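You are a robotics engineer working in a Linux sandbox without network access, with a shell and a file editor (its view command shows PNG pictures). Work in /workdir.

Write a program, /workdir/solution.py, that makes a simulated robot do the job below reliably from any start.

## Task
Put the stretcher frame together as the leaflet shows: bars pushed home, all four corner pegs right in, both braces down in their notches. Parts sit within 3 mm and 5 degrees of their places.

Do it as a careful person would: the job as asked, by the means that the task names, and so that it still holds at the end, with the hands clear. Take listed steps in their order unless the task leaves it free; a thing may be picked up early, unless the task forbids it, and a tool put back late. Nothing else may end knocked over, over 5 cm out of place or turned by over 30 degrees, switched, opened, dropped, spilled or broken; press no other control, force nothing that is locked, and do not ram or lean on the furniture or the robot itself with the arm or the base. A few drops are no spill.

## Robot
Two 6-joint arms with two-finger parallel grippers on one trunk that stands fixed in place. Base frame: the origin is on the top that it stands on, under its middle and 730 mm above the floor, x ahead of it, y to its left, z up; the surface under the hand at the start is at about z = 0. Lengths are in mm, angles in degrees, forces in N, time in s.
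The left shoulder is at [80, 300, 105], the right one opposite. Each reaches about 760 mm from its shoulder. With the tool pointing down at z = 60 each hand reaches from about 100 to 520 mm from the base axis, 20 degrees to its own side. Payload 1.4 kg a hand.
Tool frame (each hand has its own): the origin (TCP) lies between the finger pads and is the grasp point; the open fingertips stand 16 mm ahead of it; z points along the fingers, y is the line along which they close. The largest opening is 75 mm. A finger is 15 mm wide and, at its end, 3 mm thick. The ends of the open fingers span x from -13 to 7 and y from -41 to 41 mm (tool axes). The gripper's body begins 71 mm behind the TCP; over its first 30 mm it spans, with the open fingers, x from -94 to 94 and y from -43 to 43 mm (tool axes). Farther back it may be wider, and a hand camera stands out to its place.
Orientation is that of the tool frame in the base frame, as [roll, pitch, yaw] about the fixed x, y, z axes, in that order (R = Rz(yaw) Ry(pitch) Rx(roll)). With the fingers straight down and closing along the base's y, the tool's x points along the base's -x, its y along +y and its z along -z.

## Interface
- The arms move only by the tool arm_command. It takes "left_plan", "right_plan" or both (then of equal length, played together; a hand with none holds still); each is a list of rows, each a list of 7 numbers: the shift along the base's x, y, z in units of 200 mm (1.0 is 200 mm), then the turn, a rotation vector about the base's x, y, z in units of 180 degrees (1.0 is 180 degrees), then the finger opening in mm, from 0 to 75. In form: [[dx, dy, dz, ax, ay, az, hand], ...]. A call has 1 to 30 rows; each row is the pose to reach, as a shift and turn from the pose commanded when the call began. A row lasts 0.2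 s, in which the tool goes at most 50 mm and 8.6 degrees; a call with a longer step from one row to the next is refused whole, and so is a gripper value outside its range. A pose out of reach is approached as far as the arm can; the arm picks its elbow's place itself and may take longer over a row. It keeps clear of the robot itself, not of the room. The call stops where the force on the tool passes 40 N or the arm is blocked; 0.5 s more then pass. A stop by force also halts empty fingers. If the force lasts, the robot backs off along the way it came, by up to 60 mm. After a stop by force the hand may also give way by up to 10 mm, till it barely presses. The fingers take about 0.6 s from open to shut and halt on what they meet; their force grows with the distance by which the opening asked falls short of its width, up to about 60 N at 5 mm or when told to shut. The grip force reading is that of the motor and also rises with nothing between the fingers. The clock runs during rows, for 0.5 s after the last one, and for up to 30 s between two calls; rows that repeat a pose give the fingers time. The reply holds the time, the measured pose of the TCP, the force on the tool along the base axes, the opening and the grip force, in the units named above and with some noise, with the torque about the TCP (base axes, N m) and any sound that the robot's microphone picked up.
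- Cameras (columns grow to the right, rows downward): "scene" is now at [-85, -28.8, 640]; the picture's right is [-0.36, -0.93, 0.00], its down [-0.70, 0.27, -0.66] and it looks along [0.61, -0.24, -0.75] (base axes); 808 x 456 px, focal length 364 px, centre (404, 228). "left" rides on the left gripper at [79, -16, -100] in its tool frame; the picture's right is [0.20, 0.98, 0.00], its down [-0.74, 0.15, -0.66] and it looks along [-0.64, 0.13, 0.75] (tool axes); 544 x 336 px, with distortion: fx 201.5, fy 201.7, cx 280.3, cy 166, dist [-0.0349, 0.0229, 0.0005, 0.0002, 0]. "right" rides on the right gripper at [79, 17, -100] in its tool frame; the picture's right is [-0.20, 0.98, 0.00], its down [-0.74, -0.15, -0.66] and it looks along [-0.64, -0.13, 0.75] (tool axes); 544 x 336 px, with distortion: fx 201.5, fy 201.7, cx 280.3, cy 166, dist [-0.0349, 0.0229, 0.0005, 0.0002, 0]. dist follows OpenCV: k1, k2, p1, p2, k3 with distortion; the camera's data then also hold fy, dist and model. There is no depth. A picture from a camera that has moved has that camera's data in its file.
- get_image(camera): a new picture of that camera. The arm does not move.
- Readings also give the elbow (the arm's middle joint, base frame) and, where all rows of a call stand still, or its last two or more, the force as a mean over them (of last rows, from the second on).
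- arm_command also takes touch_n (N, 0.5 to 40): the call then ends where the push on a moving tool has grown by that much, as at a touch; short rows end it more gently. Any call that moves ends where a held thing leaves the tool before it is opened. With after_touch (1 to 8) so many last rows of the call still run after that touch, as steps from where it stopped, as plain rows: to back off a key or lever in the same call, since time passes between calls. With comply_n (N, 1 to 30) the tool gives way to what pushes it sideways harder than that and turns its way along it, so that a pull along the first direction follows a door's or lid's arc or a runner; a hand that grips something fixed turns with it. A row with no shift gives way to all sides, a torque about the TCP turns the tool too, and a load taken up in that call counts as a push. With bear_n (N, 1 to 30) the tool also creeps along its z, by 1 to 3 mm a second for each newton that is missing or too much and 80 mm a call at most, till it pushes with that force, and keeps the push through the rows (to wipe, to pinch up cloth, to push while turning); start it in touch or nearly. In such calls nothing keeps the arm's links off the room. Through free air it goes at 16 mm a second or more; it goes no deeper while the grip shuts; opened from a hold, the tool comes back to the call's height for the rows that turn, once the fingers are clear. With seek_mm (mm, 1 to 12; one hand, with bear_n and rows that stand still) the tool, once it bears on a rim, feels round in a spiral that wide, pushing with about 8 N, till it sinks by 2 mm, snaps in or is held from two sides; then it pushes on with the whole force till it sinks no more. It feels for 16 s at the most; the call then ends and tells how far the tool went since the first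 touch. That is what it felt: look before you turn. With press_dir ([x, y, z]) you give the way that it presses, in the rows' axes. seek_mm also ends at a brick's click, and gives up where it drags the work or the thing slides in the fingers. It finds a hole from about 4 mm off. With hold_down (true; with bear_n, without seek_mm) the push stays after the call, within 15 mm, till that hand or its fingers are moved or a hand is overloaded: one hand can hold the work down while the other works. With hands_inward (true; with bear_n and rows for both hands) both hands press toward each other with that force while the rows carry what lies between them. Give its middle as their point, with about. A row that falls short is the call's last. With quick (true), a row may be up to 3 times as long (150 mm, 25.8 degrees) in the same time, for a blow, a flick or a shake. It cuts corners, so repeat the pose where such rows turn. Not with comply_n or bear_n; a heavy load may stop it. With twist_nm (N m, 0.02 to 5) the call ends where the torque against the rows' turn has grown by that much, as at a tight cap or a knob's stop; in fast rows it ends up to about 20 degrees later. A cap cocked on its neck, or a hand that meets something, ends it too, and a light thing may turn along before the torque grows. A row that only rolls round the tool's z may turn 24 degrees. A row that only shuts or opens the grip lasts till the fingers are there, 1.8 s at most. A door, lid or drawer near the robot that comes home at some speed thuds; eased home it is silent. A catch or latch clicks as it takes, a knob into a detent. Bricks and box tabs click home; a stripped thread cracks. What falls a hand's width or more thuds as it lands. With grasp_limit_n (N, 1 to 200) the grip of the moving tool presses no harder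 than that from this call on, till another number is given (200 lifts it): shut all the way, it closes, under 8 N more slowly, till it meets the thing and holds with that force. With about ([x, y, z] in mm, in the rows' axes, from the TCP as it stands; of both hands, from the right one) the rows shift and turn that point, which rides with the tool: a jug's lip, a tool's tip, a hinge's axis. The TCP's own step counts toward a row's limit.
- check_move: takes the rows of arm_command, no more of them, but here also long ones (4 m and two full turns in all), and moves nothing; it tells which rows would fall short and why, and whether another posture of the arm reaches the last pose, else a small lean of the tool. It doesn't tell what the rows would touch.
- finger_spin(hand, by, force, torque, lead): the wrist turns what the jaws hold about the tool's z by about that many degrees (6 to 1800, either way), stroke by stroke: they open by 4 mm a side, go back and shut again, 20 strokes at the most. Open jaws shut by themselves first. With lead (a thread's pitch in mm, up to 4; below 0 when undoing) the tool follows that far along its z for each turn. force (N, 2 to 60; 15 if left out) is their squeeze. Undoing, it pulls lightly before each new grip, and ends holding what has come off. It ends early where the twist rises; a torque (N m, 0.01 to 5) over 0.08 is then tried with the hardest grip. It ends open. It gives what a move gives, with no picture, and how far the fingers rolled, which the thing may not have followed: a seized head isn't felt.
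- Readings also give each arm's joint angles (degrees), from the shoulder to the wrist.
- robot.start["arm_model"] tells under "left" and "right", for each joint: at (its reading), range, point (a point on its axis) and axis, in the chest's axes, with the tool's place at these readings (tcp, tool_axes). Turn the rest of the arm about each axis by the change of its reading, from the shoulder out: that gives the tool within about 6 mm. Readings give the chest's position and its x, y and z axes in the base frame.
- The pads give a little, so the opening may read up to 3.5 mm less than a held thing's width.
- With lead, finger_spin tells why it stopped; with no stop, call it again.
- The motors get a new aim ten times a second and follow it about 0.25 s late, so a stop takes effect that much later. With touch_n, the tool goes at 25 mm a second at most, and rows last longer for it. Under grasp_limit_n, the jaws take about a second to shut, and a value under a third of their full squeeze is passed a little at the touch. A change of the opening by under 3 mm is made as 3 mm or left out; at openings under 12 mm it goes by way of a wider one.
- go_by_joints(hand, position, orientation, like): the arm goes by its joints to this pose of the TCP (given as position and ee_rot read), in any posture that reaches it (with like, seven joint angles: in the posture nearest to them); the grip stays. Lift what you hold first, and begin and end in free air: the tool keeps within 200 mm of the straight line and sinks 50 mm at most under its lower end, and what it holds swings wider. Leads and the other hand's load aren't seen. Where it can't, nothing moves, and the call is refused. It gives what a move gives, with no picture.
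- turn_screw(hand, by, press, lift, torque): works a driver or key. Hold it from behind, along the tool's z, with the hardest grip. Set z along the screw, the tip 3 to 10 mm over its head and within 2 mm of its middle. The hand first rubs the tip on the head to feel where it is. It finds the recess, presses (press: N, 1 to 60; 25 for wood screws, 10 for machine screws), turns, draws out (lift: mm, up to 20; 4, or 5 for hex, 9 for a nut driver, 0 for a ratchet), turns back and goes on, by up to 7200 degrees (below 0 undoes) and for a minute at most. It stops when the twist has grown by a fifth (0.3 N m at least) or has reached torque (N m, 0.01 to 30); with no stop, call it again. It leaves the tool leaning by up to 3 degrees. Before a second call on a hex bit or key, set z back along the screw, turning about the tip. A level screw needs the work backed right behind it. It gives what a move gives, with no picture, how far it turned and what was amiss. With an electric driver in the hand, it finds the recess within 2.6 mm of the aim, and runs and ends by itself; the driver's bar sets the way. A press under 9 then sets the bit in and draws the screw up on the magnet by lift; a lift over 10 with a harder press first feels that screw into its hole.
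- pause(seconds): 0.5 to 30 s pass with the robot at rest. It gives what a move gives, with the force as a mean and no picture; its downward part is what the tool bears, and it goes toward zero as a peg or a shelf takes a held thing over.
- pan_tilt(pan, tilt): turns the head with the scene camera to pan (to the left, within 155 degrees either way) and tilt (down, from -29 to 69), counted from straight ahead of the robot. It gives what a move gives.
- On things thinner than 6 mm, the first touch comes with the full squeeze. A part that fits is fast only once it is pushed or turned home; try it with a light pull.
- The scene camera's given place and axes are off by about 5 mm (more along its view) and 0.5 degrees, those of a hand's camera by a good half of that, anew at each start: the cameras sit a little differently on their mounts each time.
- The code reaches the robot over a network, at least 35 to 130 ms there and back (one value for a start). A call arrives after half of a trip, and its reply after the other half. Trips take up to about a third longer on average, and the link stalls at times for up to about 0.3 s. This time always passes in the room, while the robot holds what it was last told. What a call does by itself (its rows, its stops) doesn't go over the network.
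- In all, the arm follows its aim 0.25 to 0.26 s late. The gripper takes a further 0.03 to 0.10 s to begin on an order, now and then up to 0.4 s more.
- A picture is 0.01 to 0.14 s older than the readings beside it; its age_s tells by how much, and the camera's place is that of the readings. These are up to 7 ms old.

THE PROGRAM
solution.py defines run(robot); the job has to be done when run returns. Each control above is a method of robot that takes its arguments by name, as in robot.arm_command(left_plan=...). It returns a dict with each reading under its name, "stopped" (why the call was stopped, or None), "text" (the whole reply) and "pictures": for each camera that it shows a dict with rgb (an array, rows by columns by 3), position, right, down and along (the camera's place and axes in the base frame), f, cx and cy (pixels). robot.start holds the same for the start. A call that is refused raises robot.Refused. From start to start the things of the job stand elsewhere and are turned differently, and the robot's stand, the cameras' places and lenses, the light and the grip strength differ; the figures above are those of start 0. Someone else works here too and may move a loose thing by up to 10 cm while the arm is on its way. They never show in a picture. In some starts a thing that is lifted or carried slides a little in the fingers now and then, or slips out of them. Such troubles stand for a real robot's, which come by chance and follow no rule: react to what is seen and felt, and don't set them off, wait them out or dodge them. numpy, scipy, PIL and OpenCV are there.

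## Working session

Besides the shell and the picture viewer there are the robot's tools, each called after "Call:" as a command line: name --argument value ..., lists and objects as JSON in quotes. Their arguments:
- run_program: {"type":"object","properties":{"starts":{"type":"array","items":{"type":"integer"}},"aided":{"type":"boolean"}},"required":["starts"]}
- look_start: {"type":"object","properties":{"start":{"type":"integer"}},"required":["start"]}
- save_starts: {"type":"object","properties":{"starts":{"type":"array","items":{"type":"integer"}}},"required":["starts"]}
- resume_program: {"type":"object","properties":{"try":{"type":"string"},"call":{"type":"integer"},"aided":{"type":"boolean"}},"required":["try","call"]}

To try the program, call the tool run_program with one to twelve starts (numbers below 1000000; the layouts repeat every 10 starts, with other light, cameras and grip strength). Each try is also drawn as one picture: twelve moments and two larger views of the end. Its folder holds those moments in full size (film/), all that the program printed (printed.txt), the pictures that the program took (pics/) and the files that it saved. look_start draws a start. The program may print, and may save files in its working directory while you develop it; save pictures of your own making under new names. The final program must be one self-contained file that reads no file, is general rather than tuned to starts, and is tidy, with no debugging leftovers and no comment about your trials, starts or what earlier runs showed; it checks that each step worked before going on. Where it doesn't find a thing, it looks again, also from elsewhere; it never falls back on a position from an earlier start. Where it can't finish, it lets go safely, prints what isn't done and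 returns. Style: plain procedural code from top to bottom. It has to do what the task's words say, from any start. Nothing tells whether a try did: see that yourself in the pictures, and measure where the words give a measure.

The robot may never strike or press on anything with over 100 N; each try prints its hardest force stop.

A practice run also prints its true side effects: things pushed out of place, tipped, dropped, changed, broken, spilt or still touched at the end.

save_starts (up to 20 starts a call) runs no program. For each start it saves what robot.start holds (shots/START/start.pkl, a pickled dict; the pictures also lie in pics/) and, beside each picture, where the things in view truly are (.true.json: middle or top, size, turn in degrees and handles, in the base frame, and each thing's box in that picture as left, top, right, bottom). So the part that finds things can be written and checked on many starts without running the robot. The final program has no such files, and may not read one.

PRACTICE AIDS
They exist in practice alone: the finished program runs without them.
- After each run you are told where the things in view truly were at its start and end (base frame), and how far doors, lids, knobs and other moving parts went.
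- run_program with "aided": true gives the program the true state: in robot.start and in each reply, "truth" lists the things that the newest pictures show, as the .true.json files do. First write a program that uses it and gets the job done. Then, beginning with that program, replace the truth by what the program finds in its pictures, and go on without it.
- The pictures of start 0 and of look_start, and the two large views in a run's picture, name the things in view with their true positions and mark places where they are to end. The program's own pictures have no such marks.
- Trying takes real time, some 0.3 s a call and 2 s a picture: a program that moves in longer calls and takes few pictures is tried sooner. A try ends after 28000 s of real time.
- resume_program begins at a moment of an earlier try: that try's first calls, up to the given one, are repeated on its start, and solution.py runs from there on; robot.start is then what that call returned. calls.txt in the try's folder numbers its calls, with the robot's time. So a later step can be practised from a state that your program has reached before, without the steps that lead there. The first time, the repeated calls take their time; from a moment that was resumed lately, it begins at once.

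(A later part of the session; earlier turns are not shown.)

Call:
run_program --starts '[300,301,302,303,304,305,306,307,308,309,310,311]' --aided false

```text
start 300: the program ran to its end; ended at 950 s after 596 calls; force stops 0; side effects: none; picture: runs/068_start300/film.png
truly, at the start (base frame, mm): long stretcher bar middle [250.0, -305.0, 23.0], turned 90.0 degrees; long stretcher bar middle [375.0, -680.0, 23.0], turned -179.0 degrees; short stretcher bar middle [385.0, -530.0, 23.0], turned 88.0 degrees; short stretcher bar middle [365.0, -80.0, 23.0], turned 92.0 degrees; short cross brace middle [375.0, -605.0, 18.0], turned 180.0 degrees; long cross brace middle [375.0, -5.0, 18.0], turned 180.0 degrees; corner peg middle [460.0, 80.0, 32.0], turned 90.0 degrees; corner peg middle [410.0, 80.0, 32.0], turned 90.0 degrees; corner peg middle [360.0, 80.0, 32.0], turned 90.0 degrees; corner peg middle [310.0, 80.0, 32.0], turned 90.0 degrees; leaflet middle [17.0, -629.0, 133.0], turned 89.0 degrees; peg holder middle [385.0, 80.0, 24.0], turned 90.0 degrees; work board middle [375.0, -305.0, 6.0], turned 90.0 degrees
truly, at the end (base frame, mm): long stretcher bar middle [249.0, -305.0, 23.0], turned 90.0 degrees; long stretcher bar middle [453.0, -304.0, 23.0], turned 90.0 degrees; short stretcher bar middle [352.0, -436.0, 23.0], turned 90.0 degrees; short stretcher bar middle [350.0, -172.0, 23.0], turned 90.0 degrees; short cross brace middle [351.0, -305.0, 28.0], turned -180.0 degrees; long cross brace middle [351.0, -305.0, 28.0], turned 90.0 degrees; corner peg middle [454.0, -436.0, 30.0], turned 27.0 degrees; corner peg middle [452.0, -171.0, 30.0], turned 60.0 degrees; corner peg middle [250.0, -437.0, 30.0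], turned 5.0 degrees; corner peg middle [249.0, -173.0, 30.0], turned 75.0 degrees; peg holder middle [384.0, 81.0, 24.0], turned 90.0 degrees; work board middle [375.0, -305.0, 6.0], turned 90.0 degrees; leaflet middle [17.0, -629.0, 133.0], turned 89.0 degrees
The frame is together.

start 301: the program ran to its end; ended at 1032 s after 633 calls; force stops 0; side effects: none; picture: runs/068_start301/film.png
truly, at the start (base frame, mm): long stretcher bar middle [251.0, -314.0, 23.0], turned 89.0 degrees; long stretcher bar middle [369.0, -691.0, 23.0], turned 180.0 degrees; short stretcher bar middle [382.0, -542.0, 23.0], turned 87.0 degrees; short stretcher bar middle [371.0, -91.0, 23.0], turned 91.0 degrees; short cross brace middle [371.0, -616.0, 18.0], turned 179.0 degrees; long cross brace middle [382.0, -16.0, 18.0], turned 179.0 degrees; corner peg middle [469.0, 67.0, 32.0], turned 89.0 degrees; corner peg middle [419.0, 68.0, 32.0], turned 89.0 degrees; corner peg middle [369.0, 69.0, 32.0], turned 89.0 degrees; corner peg middle [319.0, 70.0, 32.0], turned 89.0 degrees; work board middle [376.0, -316.0, 6.0], turned 89.0 degrees; peg holder middle [394.0, 68.0, 24.0], turned 89.0 degrees
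truly, at the end (base frame, mm): long stretcher bar middle [251.0, -318.0, 23.0], turned 89.0 degrees; long stretcher bar middle [455.0, -321.0, 23.0], turned 89.0 degrees; short stretcher bar middle [352.0, -452.0, 23.0], turned 89.0 degrees; short stretcher bar middle [355.0, -188.0, 23.0], turned 89.0 degrees; short cross brace middle [354.0, -319.0, 28.0], turned 179.0 degrees; long cross brace middle [354.0, -319.0, 28.0], turned 89.0 degrees; corner peg middle [453.0, -453.0, 30.0], turned 28.0 degrees; corner peg middle [457.0, -189.0, 30.0], turned 60.0 degrees; corner peg middle [249.0, -450.0, 30.0], turned 14.0 degrees; corner peg middle [253.0, -186.0, 30.0], turned 74.0 degrees; peg holder middle [396.0, 69.0, 24.0], turned 89.0 degrees; work board middle [376.0, -316.0, 6.0], turned 89.0 degrees; leaflet middle [24.0, -613.0, 133.0], turned 89.0 degrees
The frame is together.

start 302: the program ran to its end; ended at 1005 s after 608 calls; force stops 0; side effects: none; picture: runs/068_start302/film.png
truly, at the start (base frame, mm): long stretcher bar middle [254.0, -312.0, 23.0], turned 90.0 degrees; long stretcher bar middle [382.0, -686.0, 23.0], turned -179.0 degrees; short stretcher bar middle [391.0, -536.0, 23.0], turned 88.0 degrees; short stretcher bar middle [368.0, -86.0, 23.0], turned 92.0 degrees; short cross brace middle [381.0, -611.0, 18.0], turned -180.0 degrees; long cross brace middle [377.0, -11.0, 18.0], turned -180.0 degrees; corner peg middle [462.0, 75.0, 32.0], turned 90.0 degrees; corner peg middle [412.0, 75.0, 32.0], turned 90.0 degrees; corner peg middle [362.0, 74.0, 32.0], turned 90.0 degrees; corner peg middle [312.0, 74.0, 32.0], turned 90.0 degrees; work board middle [379.0, -311.0, 6.0], turned 90.0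 degrees; peg holder middle [387.0, 74.0, 24.0], turned 90.0 degrees
truly, at the end (base frame, mm): long stretcher bar middle [254.0, -314.0, 23.0], turned 90.0 degrees; long stretcher bar middle [458.0, -312.0, 23.0], turned 90.0 degrees; short stretcher bar middle [357.0, -445.0, 23.0], turned 90.0 degrees; short stretcher bar middle [354.0, -181.0, 23.0], turned 90.0 degrees; short cross brace middle [356.0, -313.0, 28.0], turned -180.0 degrees; long cross brace middle [356.0, -314.0, 28.0], turned 90.0 degrees; corner peg middle [459.0, -444.0, 30.0], turned 27.0 degrees; corner peg middle [457.0, -180.0, 30.0], turned 61.0 degrees; corner peg middle [255.0, -445.0, 30.0], turned 3.0 degrees; corner peg middle [253.0, -182.0, 30.0], turned 72.0 degrees; peg holder middle [388.0, 74.0, 24.0], turned 91.0 degrees; work board middle [379.0, -311.0, 6.0], turned 90.0 degrees; leaflet middle [45.0, -623.0, 133.0], turned 84.0 degrees
Trouble: the short brace isn't where it was
The frame is together.

start 303: the program ran to its end; ended at 921 s after 550 calls; force stops 0; side effects: none; picture: runs/068_start303/film.png
truly, at the start (base frame, mm): long stretcher bar middle [250.0, -305.0, 23.0], turned 90.0 degrees; long stretcher bar middle [375.0, -680.0, 23.0], turned -179.0 degrees; short stretcher bar middle [385.0, -530.0, 23.0], turned 88.0 degrees; short stretcher bar middle [365.0, -80.0, 23.0], turned 92.0 degrees; short cross brace middle [375.0, -605.0, 18.0], turned 180.0 degrees; long cross brace middle [375.0, -5.0, 18.0], turned 180.0 degrees; corner peg middle [460.0, 80.0, 32.0], turned 90.0 degrees; corner peg middle [410.0, 80.0, 32.0], turned 90.0 degrees; corner peg middle [360.0, 80.0, 32.0], turned 90.0 degrees; corner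 peg middle [310.0, 80.0, 32.0], turned 90.0 degrees; work board middle [375.0, -305.0, 6.0], turned 90.0 degrees; peg holder middle [385.0, 80.0, 24.0], turned 90.0 degrees
truly, at the end (base frame, mm): long stretcher bar middle [248.0, -306.0, 23.0], turned 90.0 degrees; long stretcher bar middle [453.0, -306.0, 23.0], turned 90.0 degrees; short stretcher bar middle [350.0, -438.0, 23.0], turned 90.0 degrees; short stretcher bar middle [350.0, -174.0, 23.0], turned 90.0 degrees; short cross brace middle [350.0, -306.0, 28.0], turned 180.0 degrees; long cross brace middle [350.0, -307.0, 28.0], turned 90.0 degrees; corner peg middle [452.0, -438.0, 30.0], turned 26.0 degrees; corner peg middle [453.0, -174.0, 30.0], turned 53.0 degrees; corner peg middle [248.0, -438.0, 30.0], turned 5.0 degrees; corner peg middle [249.0, -174.0, 30.0], turned 66.0 degrees; peg holder middle [387.0, 82.0, 24.0], turned 89.0 degrees; work board middle [375.0, -305.0, 6.0], turned 90.0 degrees; leaflet middle [65.0, -661.0, 133.0], turned 95.0 degrees
The frame is together.

start 304: the program ran to its end; ended at 1049 s after 614 calls; force stops 0; side effects: none; picture: runs/068_start304/film.png
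truly, at the start (base frame, mm): long stretcher bar middle [250.0, -305.0, 23.0], turned 90.0 degrees; long stretcher bar middle [375.0, -680.0, 23.0], turned -179.0 degrees; short stretcher bar middle [385.0, -530.0, 23.0], turned 88.0 degrees; short stretcher bar middle [365.0, -80.0, 23.0], turned 92.0 degrees; short cross brace middle [375.0, -605.0, 18.0], turned 180.0 degrees; long cross brace middle [375.0, -5.0, 18.0], turned 180.0 degrees; corner peg middle [460.0, 80.0, 32.0], turned 90.0 degrees; corner peg middle [410.0, 80.0, 32.0], turned 90.0 degrees; corner peg middle [360.0, 80.0, 32.0], turned 90.0 degrees; corner peg middle [310.0, 80.0, 32.0], turned 90.0 degrees; work board middle [375.0, -305.0, 6.0], turned 90.0 degrees; peg holder middle [385.0, 80.0, 24.0], turned 90.0 degrees
truly, at the end (base frame, mm): long stretcher bar middle [248.0, -307.0, 23.0], turned 90.0 degrees; long stretcher bar middle [453.0, -306.0, 23.0], turned 90.0 degrees; short stretcher bar middle [350.0, -438.0, 23.0], turned 90.0 degrees; short stretcher bar middle [350.0, -174.0, 23.0], turned 90.0 degrees; short cross brace middle [350.0, -307.0, 28.0], turned -180.0 degrees; long cross brace middle [351.0, -307.0, 28.0], turned 90.0 degrees; corner peg middle [453.0, -438.0, 30.0], turned 28.0 degrees; corner peg middle [452.0, -174.0, 30.0], turned 61.0 degrees; corner peg middle [249.0, -439.0, 30.0], turned 3.0 degrees; corner peg middle [248.0, -174.0, 30.0], turned 69.0 degrees; peg holder middle [390.0, 81.0, 24.0], turned 90.0 degrees; work board middle [375.0, -305.0, 6.0], turned 90.0 degrees; leaflet middle [23.0, -642.0, 133.0], turned 96.0 degrees
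The frame is together.

start 305: the program ran to its end; ended at 1138 s after 699 calls; force stops 0; side effects: none; picture: runs/068_start305/film.png
truly, at the start (base frame, mm): long stretcher bar middle [306.0, -292.0, 23.0], turned 90.0 degrees; long stretcher bar middle [433.0, -666.0, 23.0], turned -179.0 degrees; short stretcher bar middle [442.0, -516.0, 23.0], turned 88.0 degrees; short stretcher bar middle [419.0, -66.0, 23.0], turned 92.0 degrees; short cross brace middle [433.0, -591.0, 18.0], turned -180.0 degrees; long cross brace middle [428.0, 9.0, 18.0], turned -180.0 degrees; corner peg middle [513.0, 94.0, 32.0], turned 90.0 degrees; corner peg middle [463.0, 94.0, 32.0], turned 90.0 degrees; corner peg middle [413.0, 93.0, 32.0], turned 90.0 degrees; corner peg middle [363.0, 93.0, 32.0], turned 90.0 degrees; leaflet middle [83.0, -636.0, 133.0], turned 101.0 degrees; peg holder middle [438.0, 94.0, 24.0], turned 90.0 degrees; work board middle [431.0, -291.0, 6.0], turned 90.0 degrees; tape measure middle [-145.0, -885.0, 33.0], turned -70.0 degrees
truly, at the end (base frame, mm): long stretcher bar middle [276.0, -294.0, 23.0], turned 91.0 degrees; long stretcher bar middle [480.0, -291.0, 23.0], turned 91.0 degrees; short stretcher bar middle [380.0, -424.0, 23.0], turned 91.0 degrees; short stretcher bar middle [376.0, -160.0, 23.0], turned 91.0 degrees; short cross brace middle [378.0, -293.0, 28.0], turned -179.0 degrees; long cross brace middle [378.0, -293.0, 28.0], turned 91.0 degrees; corner peg middle [482.0, -422.0, 30.0], turned 34.0 degrees; corner peg middle [478.0, -158.0, 30.0], turned 65.0 degrees; corner peg middle [278.0, -426.0, 30.0], turned 13.0 degrees; corner peg middle [274.0, -162.0, 30.0], turned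 76.0 degrees; peg holder middle [439.0, 94.0, 24.0], turned 90.0 degrees; leaflet middle [83.0, -636.0, 133.0], turned 101.0 degrees; work board middle [431.0, -291.0, 6.0], turned 90.0 degrees
The frame is together.

start 306: the program ran to its end; ended at 1020 s after 597 calls; force stops 0; side effects: none; picture: runs/068_start306/film.png
truly, at the start (base frame, mm): long stretcher bar middle [249.0, -296.0, 23.0], turned 91.0 degrees; long stretcher bar middle [380.0, -669.0, 23.0], turned -178.0 degrees; short stretcher bar middle [387.0, -519.0, 23.0], turned 89.0 degrees; short stretcher bar middle [360.0, -69.0, 23.0], turned 93.0 degrees; short cross brace middle [379.0, -594.0, 18.0], turned -179.0 degrees; long cross brace middle [369.0, 6.0, 18.0], turned -179.0 degrees; corner peg middle [452.0, 93.0, 32.0], turned 91.0 degrees; corner peg middle [402.0, 92.0, 32.0], turned 91.0 degrees; corner peg middle [352.0, 91.0, 32.0], turned 91.0 degrees; corner peg middle [302.0, 90.0, 32.0], turned 91.0 degrees; work board middle [374.0, -294.0, 6.0], turned 91.0 degrees; peg holder middle [377.0, 91.0, 24.0], turned 91.0 degrees
truly, at the end (base frame, mm): long stretcher bar middle [248.0, -296.0, 23.0], turned 91.0 degrees; long stretcher bar middle [453.0, -293.0, 23.0], turned 91.0 degrees; short stretcher bar middle [352.0, -427.0, 23.0], turned 91.0 degrees; short stretcher bar middle [348.0, -162.0, 23.0], turned 91.0 degrees; short cross brace middle [350.0, -295.0, 28.0], turned -179.0 degrees; long cross brace middle [350.0, -296.0, 28.0], turned 91.0 degrees; corner peg middle [455.0, -425.0, 30.0], turned 27.0 degrees; corner peg middle [450.0, -161.0, 30.0], turned 58.0 degrees; corner peg middle [250.0, -428.0, 30.0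], turned 3.0 degrees; corner peg middle [246.0, -164.0, 30.0], turned 73.0 degrees; peg holder middle [385.0, 96.0, 24.0], turned 91.0 degrees; work board middle [374.0, -294.0, 6.0], turned 91.0 degrees; leaflet middle [39.0, -645.0, 133.0], turned 84.0 degrees
Trouble: the long bar isn't where it was
The frame is together.

start 307: the program ran to its end; ended at 1106 s after 681 calls; force stops 0; side effects: none; picture: runs/068_start307/film.png
truly, at the start (base frame, mm): long stretcher bar middle [247.0, -304.0, 23.0], turned 90.0 degrees; long stretcher bar middle [372.0, -679.0, 23.0], turned -179.0 degrees; short stretcher bar middle [382.0, -529.0, 23.0], turned 88.0 degrees; short stretcher bar middle [363.0, -79.0, 23.0], turned 92.0 degrees; short cross brace middle [372.0, -604.0, 18.0], turned 180.0 degrees; long cross brace middle [373.0, -4.0, 18.0], turned 180.0 degrees; corner peg middle [458.0, 80.0, 32.0], turned 90.0 degrees; corner peg middle [408.0, 81.0, 32.0], turned 90.0 degrees; corner peg middle [358.0, 81.0, 32.0], turned 90.0 degrees; corner peg middle [308.0, 81.0, 32.0], turned 90.0 degrees; leaflet middle [29.0, -624.0, 133.0], turned 78.0 degrees; peg holder middle [383.0, 81.0, 24.0], turned 90.0 degrees; work board middle [372.0, -304.0, 6.0], turned 90.0 degrees
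truly, at the end (base frame, mm): long stretcher bar middle [246.0, -306.0, 23.0], turned 90.0 degrees; long stretcher bar middle [450.0, -306.0, 23.0], turned 90.0 degrees; short stretcher bar middle [348.0, -438.0, 23.0], turned 90.0 degrees; short stretcher bar middle [348.0, -174.0, 23.0], turned 90.0 degrees; short cross brace middle [348.0, -306.0, 28.0], turned -180.0 degrees; long cross brace middle [349.0, -307.0, 28.0], turned 90.0 degrees; corner peg middle [450.0, -438.0, 30.0], turned 25.0 degrees; corner peg middle [450.0, -174.0, 30.0], turned 57.0 degrees; corner peg middle [246.0, -438.0, 30.0], turned 2.0 degrees; corner peg middle [246.0, -174.0, 30.0], turned 73.0 degrees; peg holder middle [383.0, 81.0, 24.0], turned 91.0 degrees; work board middle [372.0, -304.0, 6.0], turned 90.0 degrees; leaflet middle [29.0, -624.0, 133.0], turned 78.0 degrees
The frame is together.

start 308: the program ran to its end; ended at 1203 s after 746 calls; force stops 0; side effects: none; picture: runs/068_start308/film.png
truly, at the start (base frame, mm): long stretcher bar middle [296.0, -297.0, 23.0], turned 90.0 degrees; long stretcher bar middle [424.0, -671.0, 23.0], turned -179.0 degrees; short stretcher bar middle [433.0, -521.0, 23.0], turned 88.0 degrees; short stretcher bar middle [410.0, -71.0, 23.0], turned 92.0 degrees; short cross brace middle [424.0, -596.0, 18.0], turned -180.0 degrees; long cross brace middle [419.0, 4.0, 18.0], turned -180.0 degrees; corner peg middle [503.0, 89.0, 32.0], turned 90.0 degrees; corner peg middle [453.0, 89.0, 32.0], turned 90.0 degrees; corner peg middle [403.0, 89.0, 32.0], turned 90.0 degrees; corner peg middle [353.0, 88.0, 32.0], turned 90.0 degrees; leaflet middle [65.0, -634.0, 133.0], turned 94.0 degrees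; peg holder middle [428.0, 89.0, 24.0], turned 90.0 degrees; work board middle [421.0, -296.0, 6.0], turned 90.0 degrees; tape measure middle [-145.0, -885.0, 33.0], turned -70.0 degrees
truly, at the end (base frame, mm): long stretcher bar middle [271.0, -293.0, 23.0], turned 91.0 degrees; long stretcher bar middle [476.0, -288.0, 23.0], turned 91.0 degrees; short stretcher bar middle [376.0, -422.0, 23.0], turned 91.0 degrees; short stretcher bar middle [370.0, -158.0, 23.0], turned 91.0 degrees; short cross brace middle [373.0, -291.0, 28.0], turned -179.0 degrees; long cross brace middle [373.0, -291.0, 28.0], turned 91.0 degrees; corner peg middle [479.0, -420.0, 30.0], turned 42.0 degrees; corner peg middle [473.0, -156.0, 30.0], turned 69.0 degrees; corner peg middle [274.0, -425.0, 30.0], turned 16.0 degrees; corner peg middle [268.0, -160.0, 30.0], turned 76.0 degrees; peg holder middle [430.0, 90.0, 24.0], turned 90.0 degrees; leaflet middle [65.0, -634.0, 133.0], turned 94.0 degrees; work board middle [421.0, -296.0, 6.0], turned 90.0 degrees
Trouble: the short brace isn't down
The frame is together.

start 309: the program ran to its end; ended at 906 s after 516 calls; force stops 0; side effects: none; picture: runs/068_start309/film.png
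truly, at the start (base frame, mm): long stretcher bar middle [250.0, -305.0, 23.0], turned 90.0 degrees; long stretcher bar middle [375.0, -680.0, 23.0], turned -179.0 degrees; short stretcher bar middle [385.0, -530.0, 23.0], turned 88.0 degrees; short stretcher bar middle [365.0, -80.0, 23.0], turned 92.0 degrees; short cross brace middle [375.0, -605.0, 18.0], turned 180.0 degrees; long cross brace middle [375.0, -5.0, 18.0], turned 180.0 degrees; corner peg middle [460.0, 80.0, 32.0], turned 90.0 degrees; corner peg middle [410.0, 80.0, 32.0], turned 90.0 degrees; corner peg middle [360.0, 80.0, 32.0], turned 90.0 degrees; corner peg middle [310.0, 80.0, 32.0], turned 90.0 degrees; leaflet middle [45.0, -662.0, 133.0], turned 88.0 degrees; peg holder middle [385.0, 80.0, 24.0], turned 90.0 degrees; work board middle [375.0, -305.0, 6.0], turned 90.0 degrees
truly, at the end (base frame, mm): long stretcher bar middle [247.0, -307.0, 23.0], turned 90.0 degrees; long stretcher bar middle [452.0, -305.0, 23.0], turned 90.0 degrees; short stretcher bar middle [350.0, -438.0, 23.0], turned 90.0 degrees; short stretcher bar middle [349.0, -174.0, 23.0], turned 90.0 degrees; short cross brace middle [350.0, -306.0, 28.0], turned -180.0 degrees; long cross brace middle [350.0, -307.0, 28.0], turned 90.0 degrees; corner peg middle [452.0, -437.0, 30.0], turned 27.0 degrees; corner peg middle [451.0, -173.0, 30.0], turned 62.0 degrees; corner peg middle [249.0, -439.0, 30.0], turned 2.0 degrees; corner peg middle [247.0, -175.0, 30.0], turned 75.0 degrees; peg holder middle [386.0, 82.0, 24.0], turned 90.0 degrees; work board middle [375.0, -305.0, 6.0], turned 90.0 degrees; leaflet middle [45.0, -662.0, 133.0], turned 88.0 degrees
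The frame is together.

start 310: the program ran to its end; ended at 938 s after 579 calls; force stops 0; side effects: none; picture: runs/068_start310/film.png
truly, at the start (base frame, mm): long stretcher bar middle [250.0, -305.0, 23.0], turned 90.0 degrees; long stretcher bar middle [375.0, -680.0, 23.0], turned -179.0 degrees; short stretcher bar middle [385.0, -530.0, 23.0], turned 88.0 degrees; short stretcher bar middle [365.0, -80.0, 23.0], turned 92.0 degrees; short cross brace middle [375.0, -605.0, 18.0], turned 180.0 degrees; long cross brace middle [375.0, -5.0, 18.0], turned 180.0 degrees; corner peg middle [460.0, 80.0, 32.0], turned 90.0 degrees; corner peg middle [410.0, 80.0, 32.0], turned 90.0 degrees; corner peg middle [360.0, 80.0, 32.0], turned 90.0 degrees; corner peg middle [310.0, 80.0, 32.0], turned 90.0 degrees; leaflet middle [17.0, -629.0, 133.0], turned 89.0 degrees; peg holder middle [385.0, 80.0, 24.0], turned 90.0 degrees; work board middle [375.0, -305.0, 6.0], turned 90.0 degrees
truly, at the end (base frame, mm): long stretcher bar middle [249.0, -307.0, 23.0], turned 90.0 degrees; long stretcher bar middle [454.0, -306.0, 23.0], turned 90.0 degrees; short stretcher bar middle [352.0, -439.0, 23.0], turned 90.0 degrees; short stretcher bar middle [351.0, -174.0, 23.0], turned 90.0 degrees; short cross brace middle [352.0, -307.0, 28.0], turned -180.0 degrees; long cross brace middle [352.0, -307.0, 28.0], turned 90.0 degrees; corner peg middle [454.0, -438.0, 30.0], turned 27.0 degrees; corner peg middle [453.0, -174.0, 30.0], turned 58.0 degrees; corner peg middle [250.0, -439.0, 30.0], turned 4.0 degrees; corner peg middle [249.0, -175.0, 30.0], turned 75.0 degrees; peg holder middle [387.0, 81.0, 24.0], turned 90.0 degrees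; work board middle [375.0, -305.0, 6.0], turned 90.0 degrees; leaflet middle [17.0, -629.0, 133.0], turned 89.0 degrees
The frame is together.

start 311: the program ran to its end; ended at 1104 s after 656 calls; force stops 0; side effects: none; picture: runs/068_start311/film.png
truly, at the start (base frame, mm): long stretcher bar middle [251.0, -314.0, 23.0], turned 89.0 degrees; long stretcher bar middle [369.0, -691.0, 23.0], turned 180.0 degrees; short stretcher bar middle [382.0, -542.0, 23.0], turned 87.0 degrees; short stretcher bar middle [371.0, -91.0, 23.0], turned 91.0 degrees; short cross brace middle [371.0, -616.0, 18.0], turned 179.0 degrees; long cross brace middle [382.0, -16.0, 18.0], turned 179.0 degrees; corner peg middle [469.0, 67.0, 32.0], turned 89.0 degrees; corner peg middle [419.0, 68.0, 32.0], turned 89.0 degrees; corner peg middle [369.0, 69.0, 32.0], turned 89.0 degrees; corner peg middle [319.0, 70.0, 32.0], turned 89.0 degrees; work board middle [376.0, -316.0, 6.0], turned 89.0 degrees; peg holder middle [394.0, 68.0, 24.0], turned 89.0 degrees
truly, at the end (base frame, mm): long stretcher bar middle [251.0, -318.0, 23.0], turned 89.0 degrees; long stretcher bar middle [455.0, -322.0, 23.0], turned 89.0 degrees; short stretcher bar middle [350.0, -452.0, 23.0], turned 89.0 degrees; short stretcher bar middle [356.0, -187.0, 23.0], turned 89.0 degrees; short cross brace middle [353.0, -320.0, 28.0], turned 179.0 degrees; long cross brace middle [353.0, -321.0, 28.0], turned 89.0 degrees; corner peg middle [452.0, -454.0, 30.0], turned 26.0 degrees; corner peg middle [458.0, -190.0, 30.0], turned 51.0 degrees; corner peg middle [248.0, -449.0, 30.0], turned 3.0 degrees; corner peg middle [254.0, -186.0, 30.0], turned 63.0 degrees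; peg holder middle [396.0, 71.0, 24.0], turned 89.0 degrees; work board middle [376.0, -316.0, 6.0], turned 89.0 degrees; leaflet middle [24.0, -613.0, 133.0], turned 89.0 degrees
Trouble: a short bar doesn't go home in the first long bar
The frame is together.
```

View /workdir/runs/068_start308/film.png

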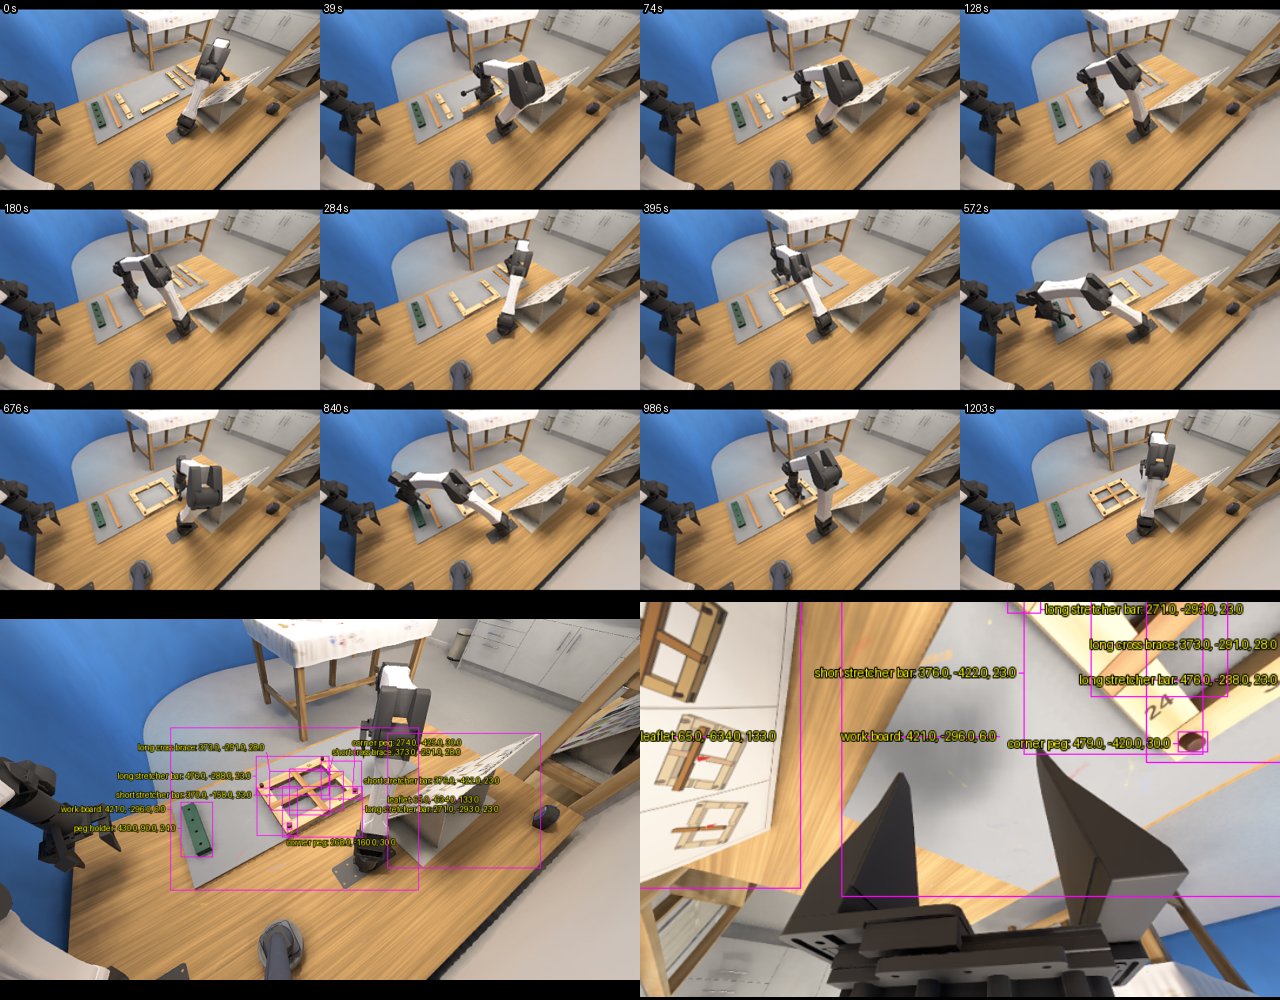

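View /workdir/runs/068_start311/film.png

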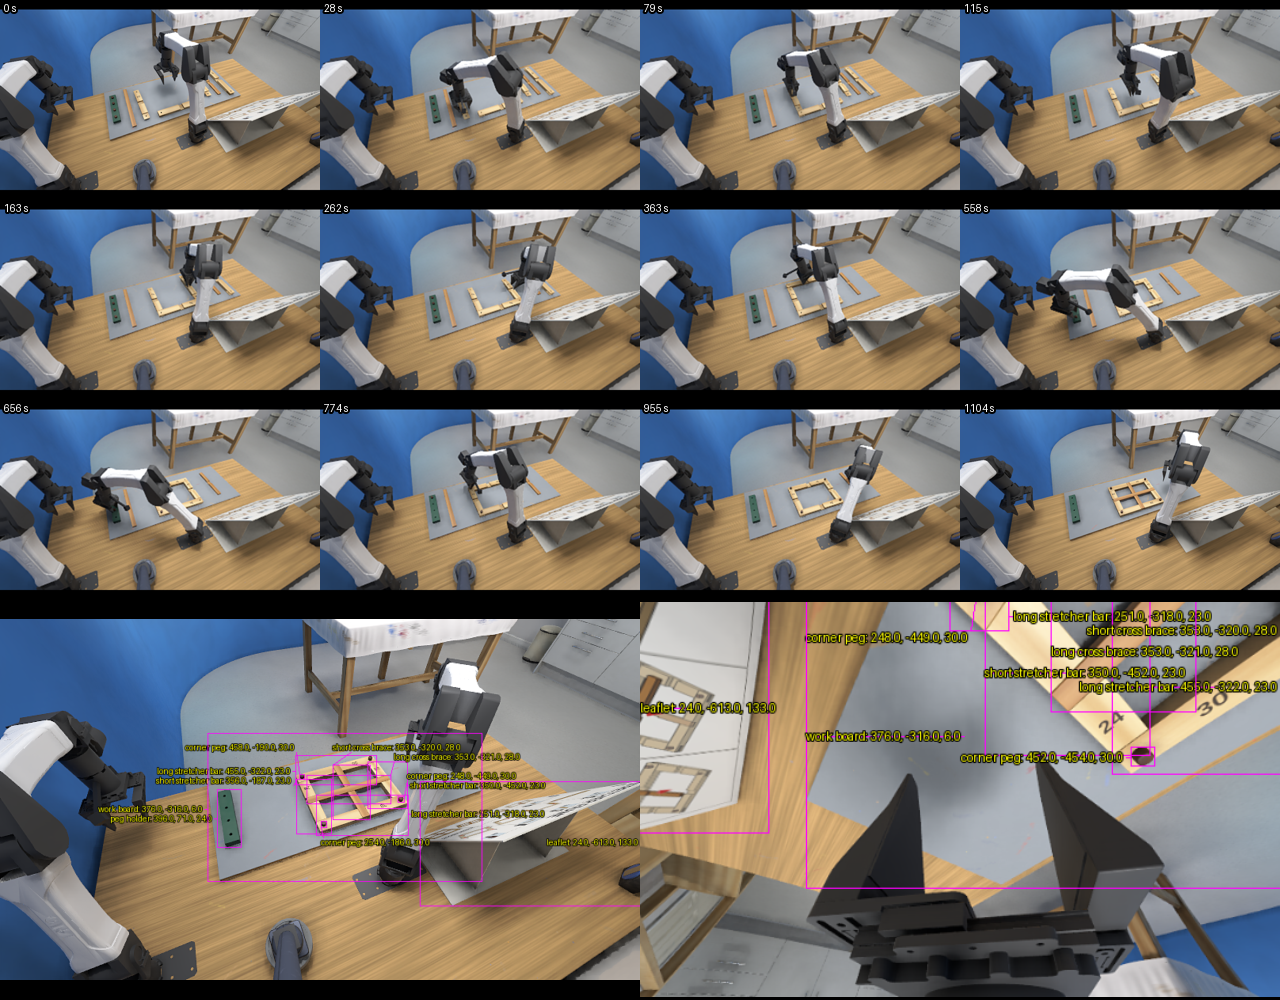

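```bash
cd /workdir && ls -la solution.py && ls runs/068_start308 && for d in runs/068_start3*; do echo "== $d"; cat $d/printed.txt; grep -i -c -E "thud|left the|slip|dropp" $d/calls.txt; done; head -5 runs/068_start308/calls.txt | cut -c1-300; echo; grep -n -E "open\(|imwrite|imread|pickle|np\.save|np\.load|truth|print\(" solution.py; echo; grep -n -i -E "#.*(trial|start [0-9]|earlier run|debug|todo)" solution.py
```

```text
-rw-r--r-- 1 agent agent 97975 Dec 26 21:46 solution.py
calls.txt
film
film.png
pics
printed.txt
solution.py
== runs/068_start300
The frame is together.
0
== runs/068_start301
The frame is together.
0
== runs/068_start302
Trouble: the short brace isn't where it was
The frame is together.
0
== runs/068_start303
The frame is together.
0
== runs/068_start304
The frame is together.
0
== runs/068_start305
The frame is together.
0
== runs/068_start306
Trouble: the long bar isn't where it was
The frame is together.
0
== runs/068_start307
The frame is together.
0
== runs/068_start308
Trouble: the short brace isn't down
The frame is together.
0
== runs/068_start309
The frame is together.
0
== runs/068_start310
The frame is together.
0
== runs/068_start311
Trouble: a short bar doesn't go home in the first long bar
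The frame is together.
0
1 0.1 s get_image
2 1.2 s go_by_joints
3 3.8 s arm_command
4 3.9 s get_image
5 8.5 s arm_command

2028:            print("Trouble:", trouble)
2049:            print("Trouble:", trouble)
2056:        print(f"Nothing is done: {trouble}.")
2061:    print(f"Not done: {'; '.join(left)}." if left else "The frame is together.")
```

```bash
cd /workdir && for d in runs/068_start3*; do cmp -s solution.py $d/solution.py && echo "same $d $(ls $d/pics | wc -l)"; done; sed -n 1975,2061p solution.py; ls runs/068_start308/pics | tail -70 | tr '\n' ' '; echo; ls runs/068_start311/pics | head -90 | tr '\n' ' '; cat dev/mont.py
```

```text
same runs/068_start300 356
same runs/068_start301 382
same runs/068_start302 400
same runs/068_start303 348
same runs/068_start304 364
same runs/068_start305 398
same runs/068_start306 360
same runs/068_start307 384
same runs/068_start308 444
same runs/068_start309 338
same runs/068_start310 360
same runs/068_start311 426
    steps = [(f"a {part.kind} stands on its edge", [], tip_over, part) for part in work.bars + work.braces if on_edge(part)]
    if not first_bar_laid(work):
        steps.append(("the first long bar isn't laid out", [work.first], lay_first_bar))
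    steps += [("a short bar isn't home", [bar], fit_short_bar, bar) for bar in work.sides if not joined(work, bar)]
    if not joined(work, work.second):
        steps.append(("the second long bar isn't home", [work.second], fit_second_bar))
    steps += [("a peg has fallen", [], retrieve_peg, peg) for peg in work.pegs if not (peg.seat or peg.lost or peg.held)]
    steps += [("a corner peg isn't in", [], fit_peg, *corner) for corner in work.corners if not pegged(work, *corner)]
    steps += [(f"the {brace.kind} isn't down", [brace], step, brace)
              for brace, step in zip(work.braces, (fit_short_brace, fit_long_brace)) if not brace_down(work, brace)]
    if not steps and not (at_home(work, work.second, 1.8) and all(at_home(work, part, 2.5) for part in work.sides + work.braces)):
        steps.append(("the frame isn't square", [], true_up))
    return steps


def empty_hand(work):
    if work.arm.load in work.pegs:
        put_peg_back(work)
    elif work.arm.load:
        put_aside(work, work.arm.load)


def recover(work):
    """After a mishap: backs off and looks for what has gone astray."""
    rise(work)
    take_up_aim(work.arm)
    find_lost(work)
    if not work.arm.load:
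        get_bearings(work)
        for peg in work.pegs:
            if peg.lost:
                find_peg(work, peg)


def assemble(work, mishaps):
    shaken = False
    for _ in range(40):
        try:
            if shaken:
                recover(work)
            elif not work.arm.learned:
                get_bearings(work)
            shaken = False
            find_lost(work)
            if not (steps := steps_left(work)):
                return
            amiss, may_hold, step, *parts = steps[0]
            if work.arm.load not in may_hold:
                empty_hand(work)
            step(work, *parts)
            if steps[0] in steps_left(work):
                raise Trouble(amiss)
        except (Trouble, work.arm.robot.Refused) as trouble:
            print("Trouble:", trouble)
            shaken, mishaps = True, mishaps - 1
            if mishaps < 0:
                return


def stand_back(work):
    """Leaves the hand empty and high above the board's side."""
    arm = work.arm
    for last_resort in (False, True):
        try:
            if not last_resort:
                empty_hand(work)
            elif arm.load:
                lowest = place_of(true_pose(arm) @ arm.in_hand, SHAPES[arm.load.kind].edges[:, :3])[:, 2].min()
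                sink(work, lowest - BOARD_TOP - BAR_TOP)
                let_go(work)
            rise(work)
            glide(arm, post(work, -42), 25)
            return
        except (Trouble, arm.robot.Refused) as trouble:
            print("Trouble:", trouble)


def run(robot):
    try:
        work = start_work(robot)
    except (Trouble, robot.Refused) as trouble:
        print(f"Nothing is done: {trouble}.")
        return
    assemble(work, mishaps=12)
    stand_back(work)
    left = [amiss for amiss, *_ in steps_left(work)]
    print(f"Not done: {'; '.join(left)}." if left else "The frame is together.")
696_right.json 696_right.png 698_right.json 698_right.png 700_right.json 700_right.png 702_right.json 702_right.png 705_right.json 705_right.png 707_right.json 707_right.png 709_right.json 709_right.png 713_right.json 713_right.png 718_right.json 718_right.png 720_right.json 720_right.png 722_right.json 722_right.png 724_right.json 724_right.png 726_right.json 726_right.png 728_right.json 728_right.png 730_right.json 730_right.png 737_right.json 737_right.png 744_right.json 744_right.png 746_right.json 746_right.png 748_right.json 748_right.png 751_right.json 751_right.png 753_right.json 753_right.png 755_right.json 755_right.png 757_right.json 757_right.png 762_right.json 762_right.png 769_right.json 769_right.png 771_right.json 771_right.png 780_right.json 780_right.png 782_right.json 782_right.png 784_right.json 784_right.png 786_right.json 786_right.png 788_right.json 788_right.png 795_right.json 795_right.png 800_right.json 800_right.png 802_right.json 802_right.png 804_right.json 804_right.png 
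000_left.json 000_left.png 000_right.json 000_right.png 000_scene.json 000_scene.png 001_scene.json 001_scene.png 004_scene.json 004_scene.png 006_scene.json 006_scene.png 008_right.json 008_right.png 011_right.json 011_right.png 013_right.json 013_right.png 016_right.json 016_right.png 018_right.json 018_right.png 021_right.json 021_right.png 023_right.json 023_right.png 025_right.json 025_right.png 028_right.json 028_right.png 030_right.json 030_right.png 033_right.json 033_right.png 038_right.json 038_right.png 040_right.json 040_right.png 046_right.json 046_right.png 049_right.json 049_right.png 052_right.json 052_right.png 055_right.json 055_right.png 063_right.json 063_right.png 071_right.json 071_right.png 078_right.json 078_right.png 086_right.json 086_right.png 093_right.json 093_right.png 095_right.json 095_right.png 098_right.json 098_right.png 100_right.json 100_right.png 102_right.json 102_right.png 105_right.json 105_right.png 107_right.json 107_right.png 109_right.json 109_right.png 112_right.json 112_right.png 115_right.json 115_right.png 117_right.json 117_right.png 123_right.json 123_right.png 126_right.json 126_right.png 130_right.json 130_right.png 132_right.json 132_right.png 136_right.json 136_right.png 142_right.json 142_right.png 144_right.json 144_right.png import sys
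from PIL import Image, ImageDraw
import os
out=sys.argv[1]; cols=int(sys.argv[2]); sc=float(sys.argv[3]); fs=sys.argv[4:]
ims=[Image.open(f).convert('RGB') for f in fs]
ims=[im.resize((int(im.width*sc),int(im.height*sc)),Image.LANCZOS) for im in ims]
w=max(i.width for i in ims); h=max(i.height for i in ims)
W=Image.new('RGB',(w*cols,h*((len(ims)+cols-1)//cols)))
for n,im in enumerate(ims):
    ImageDraw.Draw(im).text((3,3),os.path.basename(fs[n]),fill=(255,0,0))
    W.paste(im,((n%cols)*w,(n//cols)*h))
W.save(out)
```

```bash
cd /workdir && grep -n -E "isn't down|doesn't go home|isn't where it was|slipped|is lost" solution.py; for s in 308 311; do echo == $s; awk '{print $4}' runs/068_start$s/calls.txt | sort | uniq -c; done
```

```text
625:            stopped = "what it held has slipped out"
997:            raise Trouble(f"the {part.kind} isn't where it was")
1577:    raise Trouble("a short bar doesn't go home in the first long bar")
1606:    raise Trouble("the second long bar doesn't go home")
1983:    steps += [(f"the {brace.kind} isn't down", [brace], step, brace)
== 308
    525 arm_command
    219 get_image
      2 go_by_joints
== 311
    444 arm_command
    210 get_image
      2 go_by_joints
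```

```bash
cd /workdir && python3 dev/mont.py /tmp/m308.png 6 0.42 $(ls runs/068_start308/pics/*.png | awk -F/ '{n=substr($NF,1,3)+0; if (n>=640 && n<=748) print}') && python3 dev/mont.py /tmp/m311.png 7 0.38 $(ls runs/068_start311/pics/*_right.png | awk -F/ '{n=substr($NF,1,3)+0; if (n>=33 && n<=230) print}') && sed -n 1545,1578p solution.py
```

```text
def push_side(work, bar, along, way, distance, opening):
    """Pushes a short bar toward the frame's middle (way 1) or away from it (-1)."""
    side = -way * np.sign(bar.home[0, 3])
    square = lambda: pose(place_of(bar.pose, (along, side * BAR_HALF, 0)), home_of(work, bar)[:3, :3] @ turn(Z, side * 90))
    push(work, bar, square, distance, opening)
    unsettle(work.bars + work.braces, 1.5, .7)


def fit_short_bar(work, bar):
    """Lays the bar before its slot and slides it home by its notch; its far end is left a little wide, for the second long bar."""
    side = -np.sign(bar.home[0, 3])
    before_slot = lambda: home_of(work, bar) @ flat_pose(TENON + 6, side * 1.8, 0, side * .3)
    make_room(work, bar, home_of(work, bar), before_slot())
    for _ in range(6):
        off = off_home(work, bar)
        near, far = side * place_of(off, [(-SHORT_HOLE, 0, 0), (SHORT_HOLE, 0, 0)])[:, 1]
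        lined_up = -.8 < near < 6 and abs(far - near) < 6 and -2 < off[0, 3] < TENON + 20 and abs(off[2, 3]) < 2
        if bar.held or not lined_up:
            carry(work, bar, before_slot, [work.first], -68)
            continue
        if off[0, 3] > 1.5:
            square = lambda: pose(place_of(bar.pose, (-NOTCH_HALF, 0, 0)), home_of(work, bar)[:3, :3] @ turn(Z, side * .3))
            push(work, bar, square, off[0, 3] + 2, 20, NOTCH_FLOOR + 3, 2.8)
            unsettle([work.first, bar], 1.5, .6)
        elif far < .5:
            push_side(work, bar, 55, -1, 3 - far, 20)
        elif near + far > 5:
            push_side(work, bar, -30 if near > far else 30, 1, (near + far) / 2 - 1, 40)
        else:
            return
        look_over(work, bar)
    raise Trouble("a short bar doesn't go home in the first long bar")
```

View /tmp/m308.png

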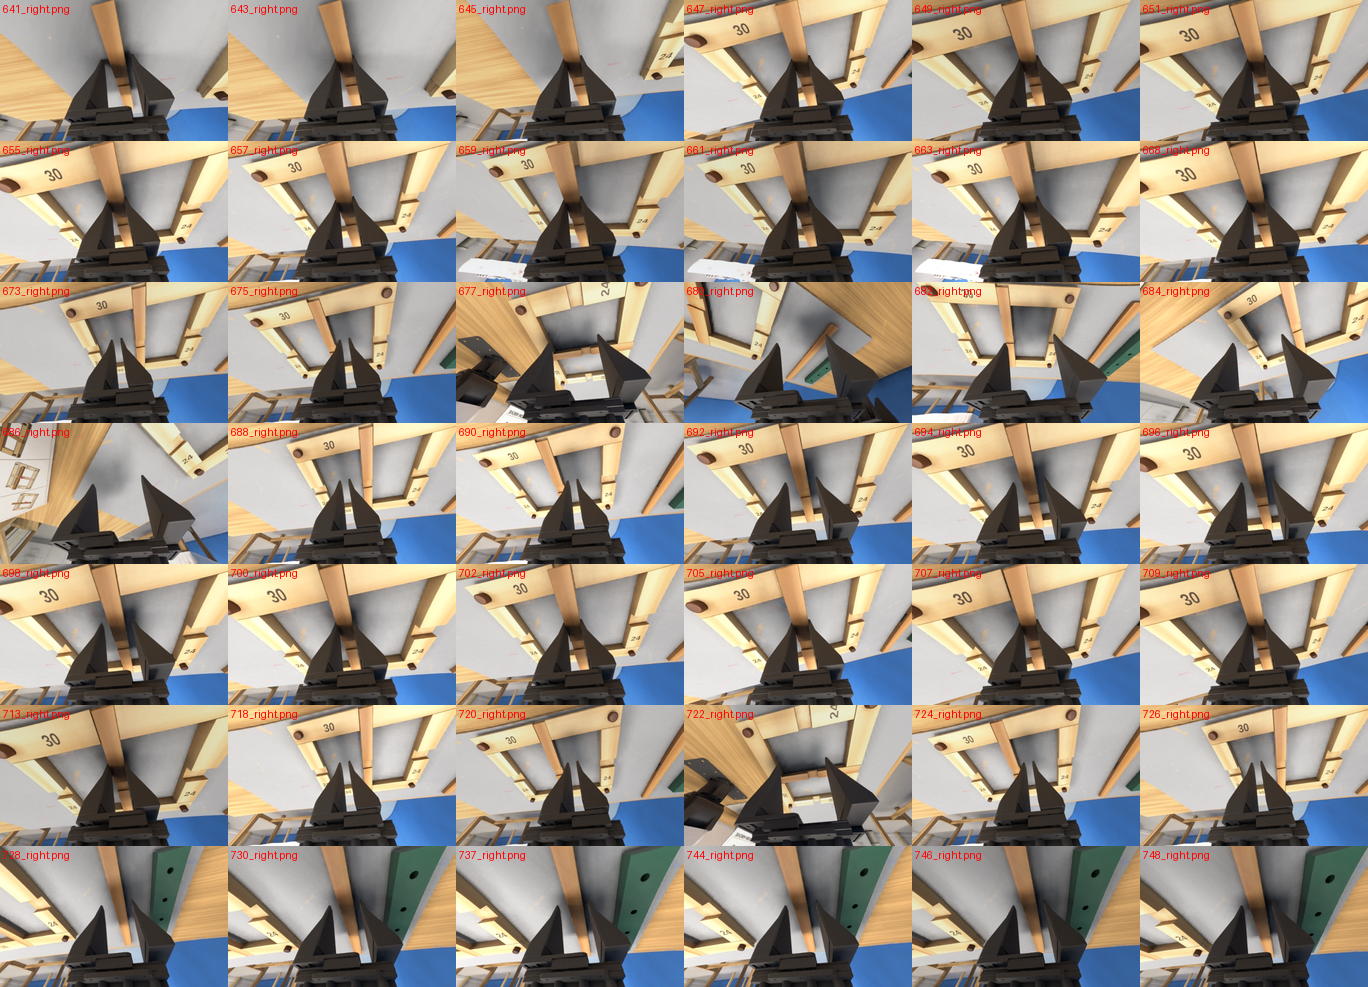

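View /tmp/m311.png

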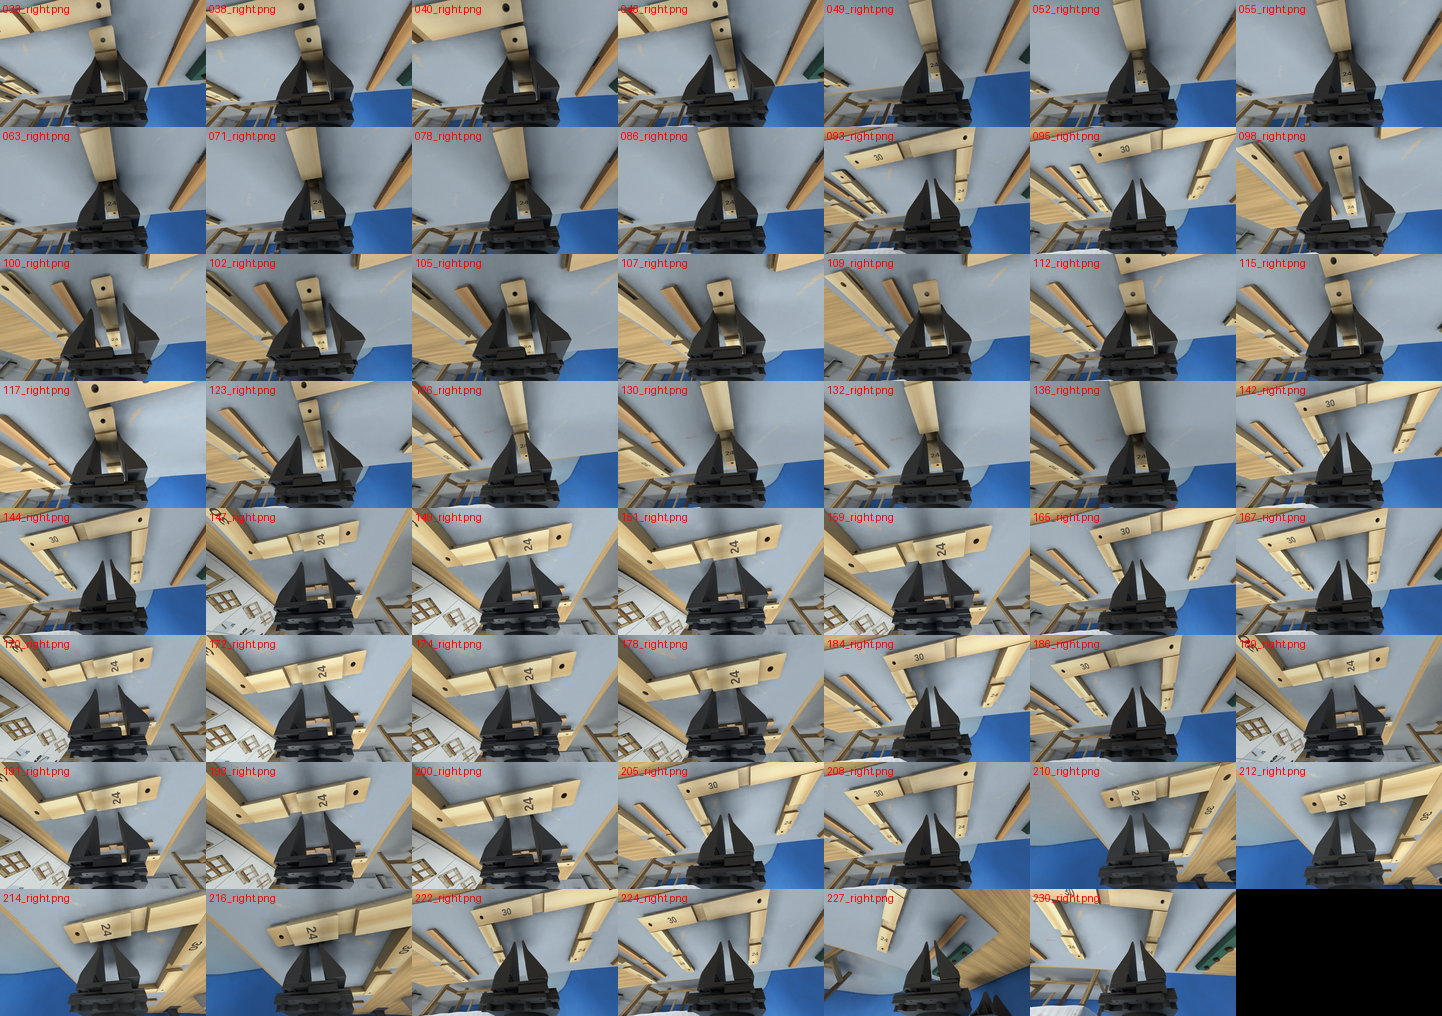

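```bash
cd /workdir && sed -n 610,640p solution.py; grep -n -E "slip|except Trouble|suppress\(" solution.py
```

```text
        count = int(max(norm(step[:3]) / 42, norm(step[3:]) / 7.5)) + 1
        rows += list(np.linspace(last, aim, count + 1)[1:])
        last = aim
    rows += [last] * rest
    for first in range(0, len(rows), 30):
        origin = forward(arm, arm.aim)[0]
        plan = [[*(gap(forward(arm, q)[0], origin) / (200, 200, 200, 180, 180, 180)).tolist(), arm.grip]
                for q in rows[first:first + 30]]
        reply = arm.robot.arm_command(**{arm.hand + "_plan": plan})
        arm.aim = rows[first:first + 30][-1]
        take_reading(arm, reply)
        stopped = reply["stopped"] or ("out of reach" in reply["text"] and "the pose is out of reach")
        if arm.load and arm.grip == 0 and arm.opening < 4:
            arm.load.pose = true_pose(arm) @ arm.in_hand
            arm.load.held, arm.load.lost, arm.load = False, True, None
            stopped = "what it held has slipped out"
        if stopped:
            arm.aim = arm.motors
            raise Trouble(f"the {arm.hand} arm stopped: {stopped}")


def friction(q):
    """The shoulder's friction grows with the weight that it bears."""
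    return np.array([1, 1 + np.sin(np.radians(q[1])), 1, 1, 1, 1])


def lag_for(arm, way, q):
    return np.where(way == 0, arm.aim - arm.q, friction(q) * np.where(way > 0, arm.lag[0], arm.lag[1]))


def learn_lag(arm, way, miss):
625:            stopped = "what it held has slipped out"
954:        slip = spread_of(2.5, .3, 2.5, .5, 8, .5) if part.kind == "peg" else spread_of(5, .3, 4, .5, 5, .5)
955:        return spread_about(tool, slip, part)
1317:    """Draws a part over the board with the fingertips on its middle; they slip, so it follows only part of the way."""
1661:        with suppress(Trouble):
```

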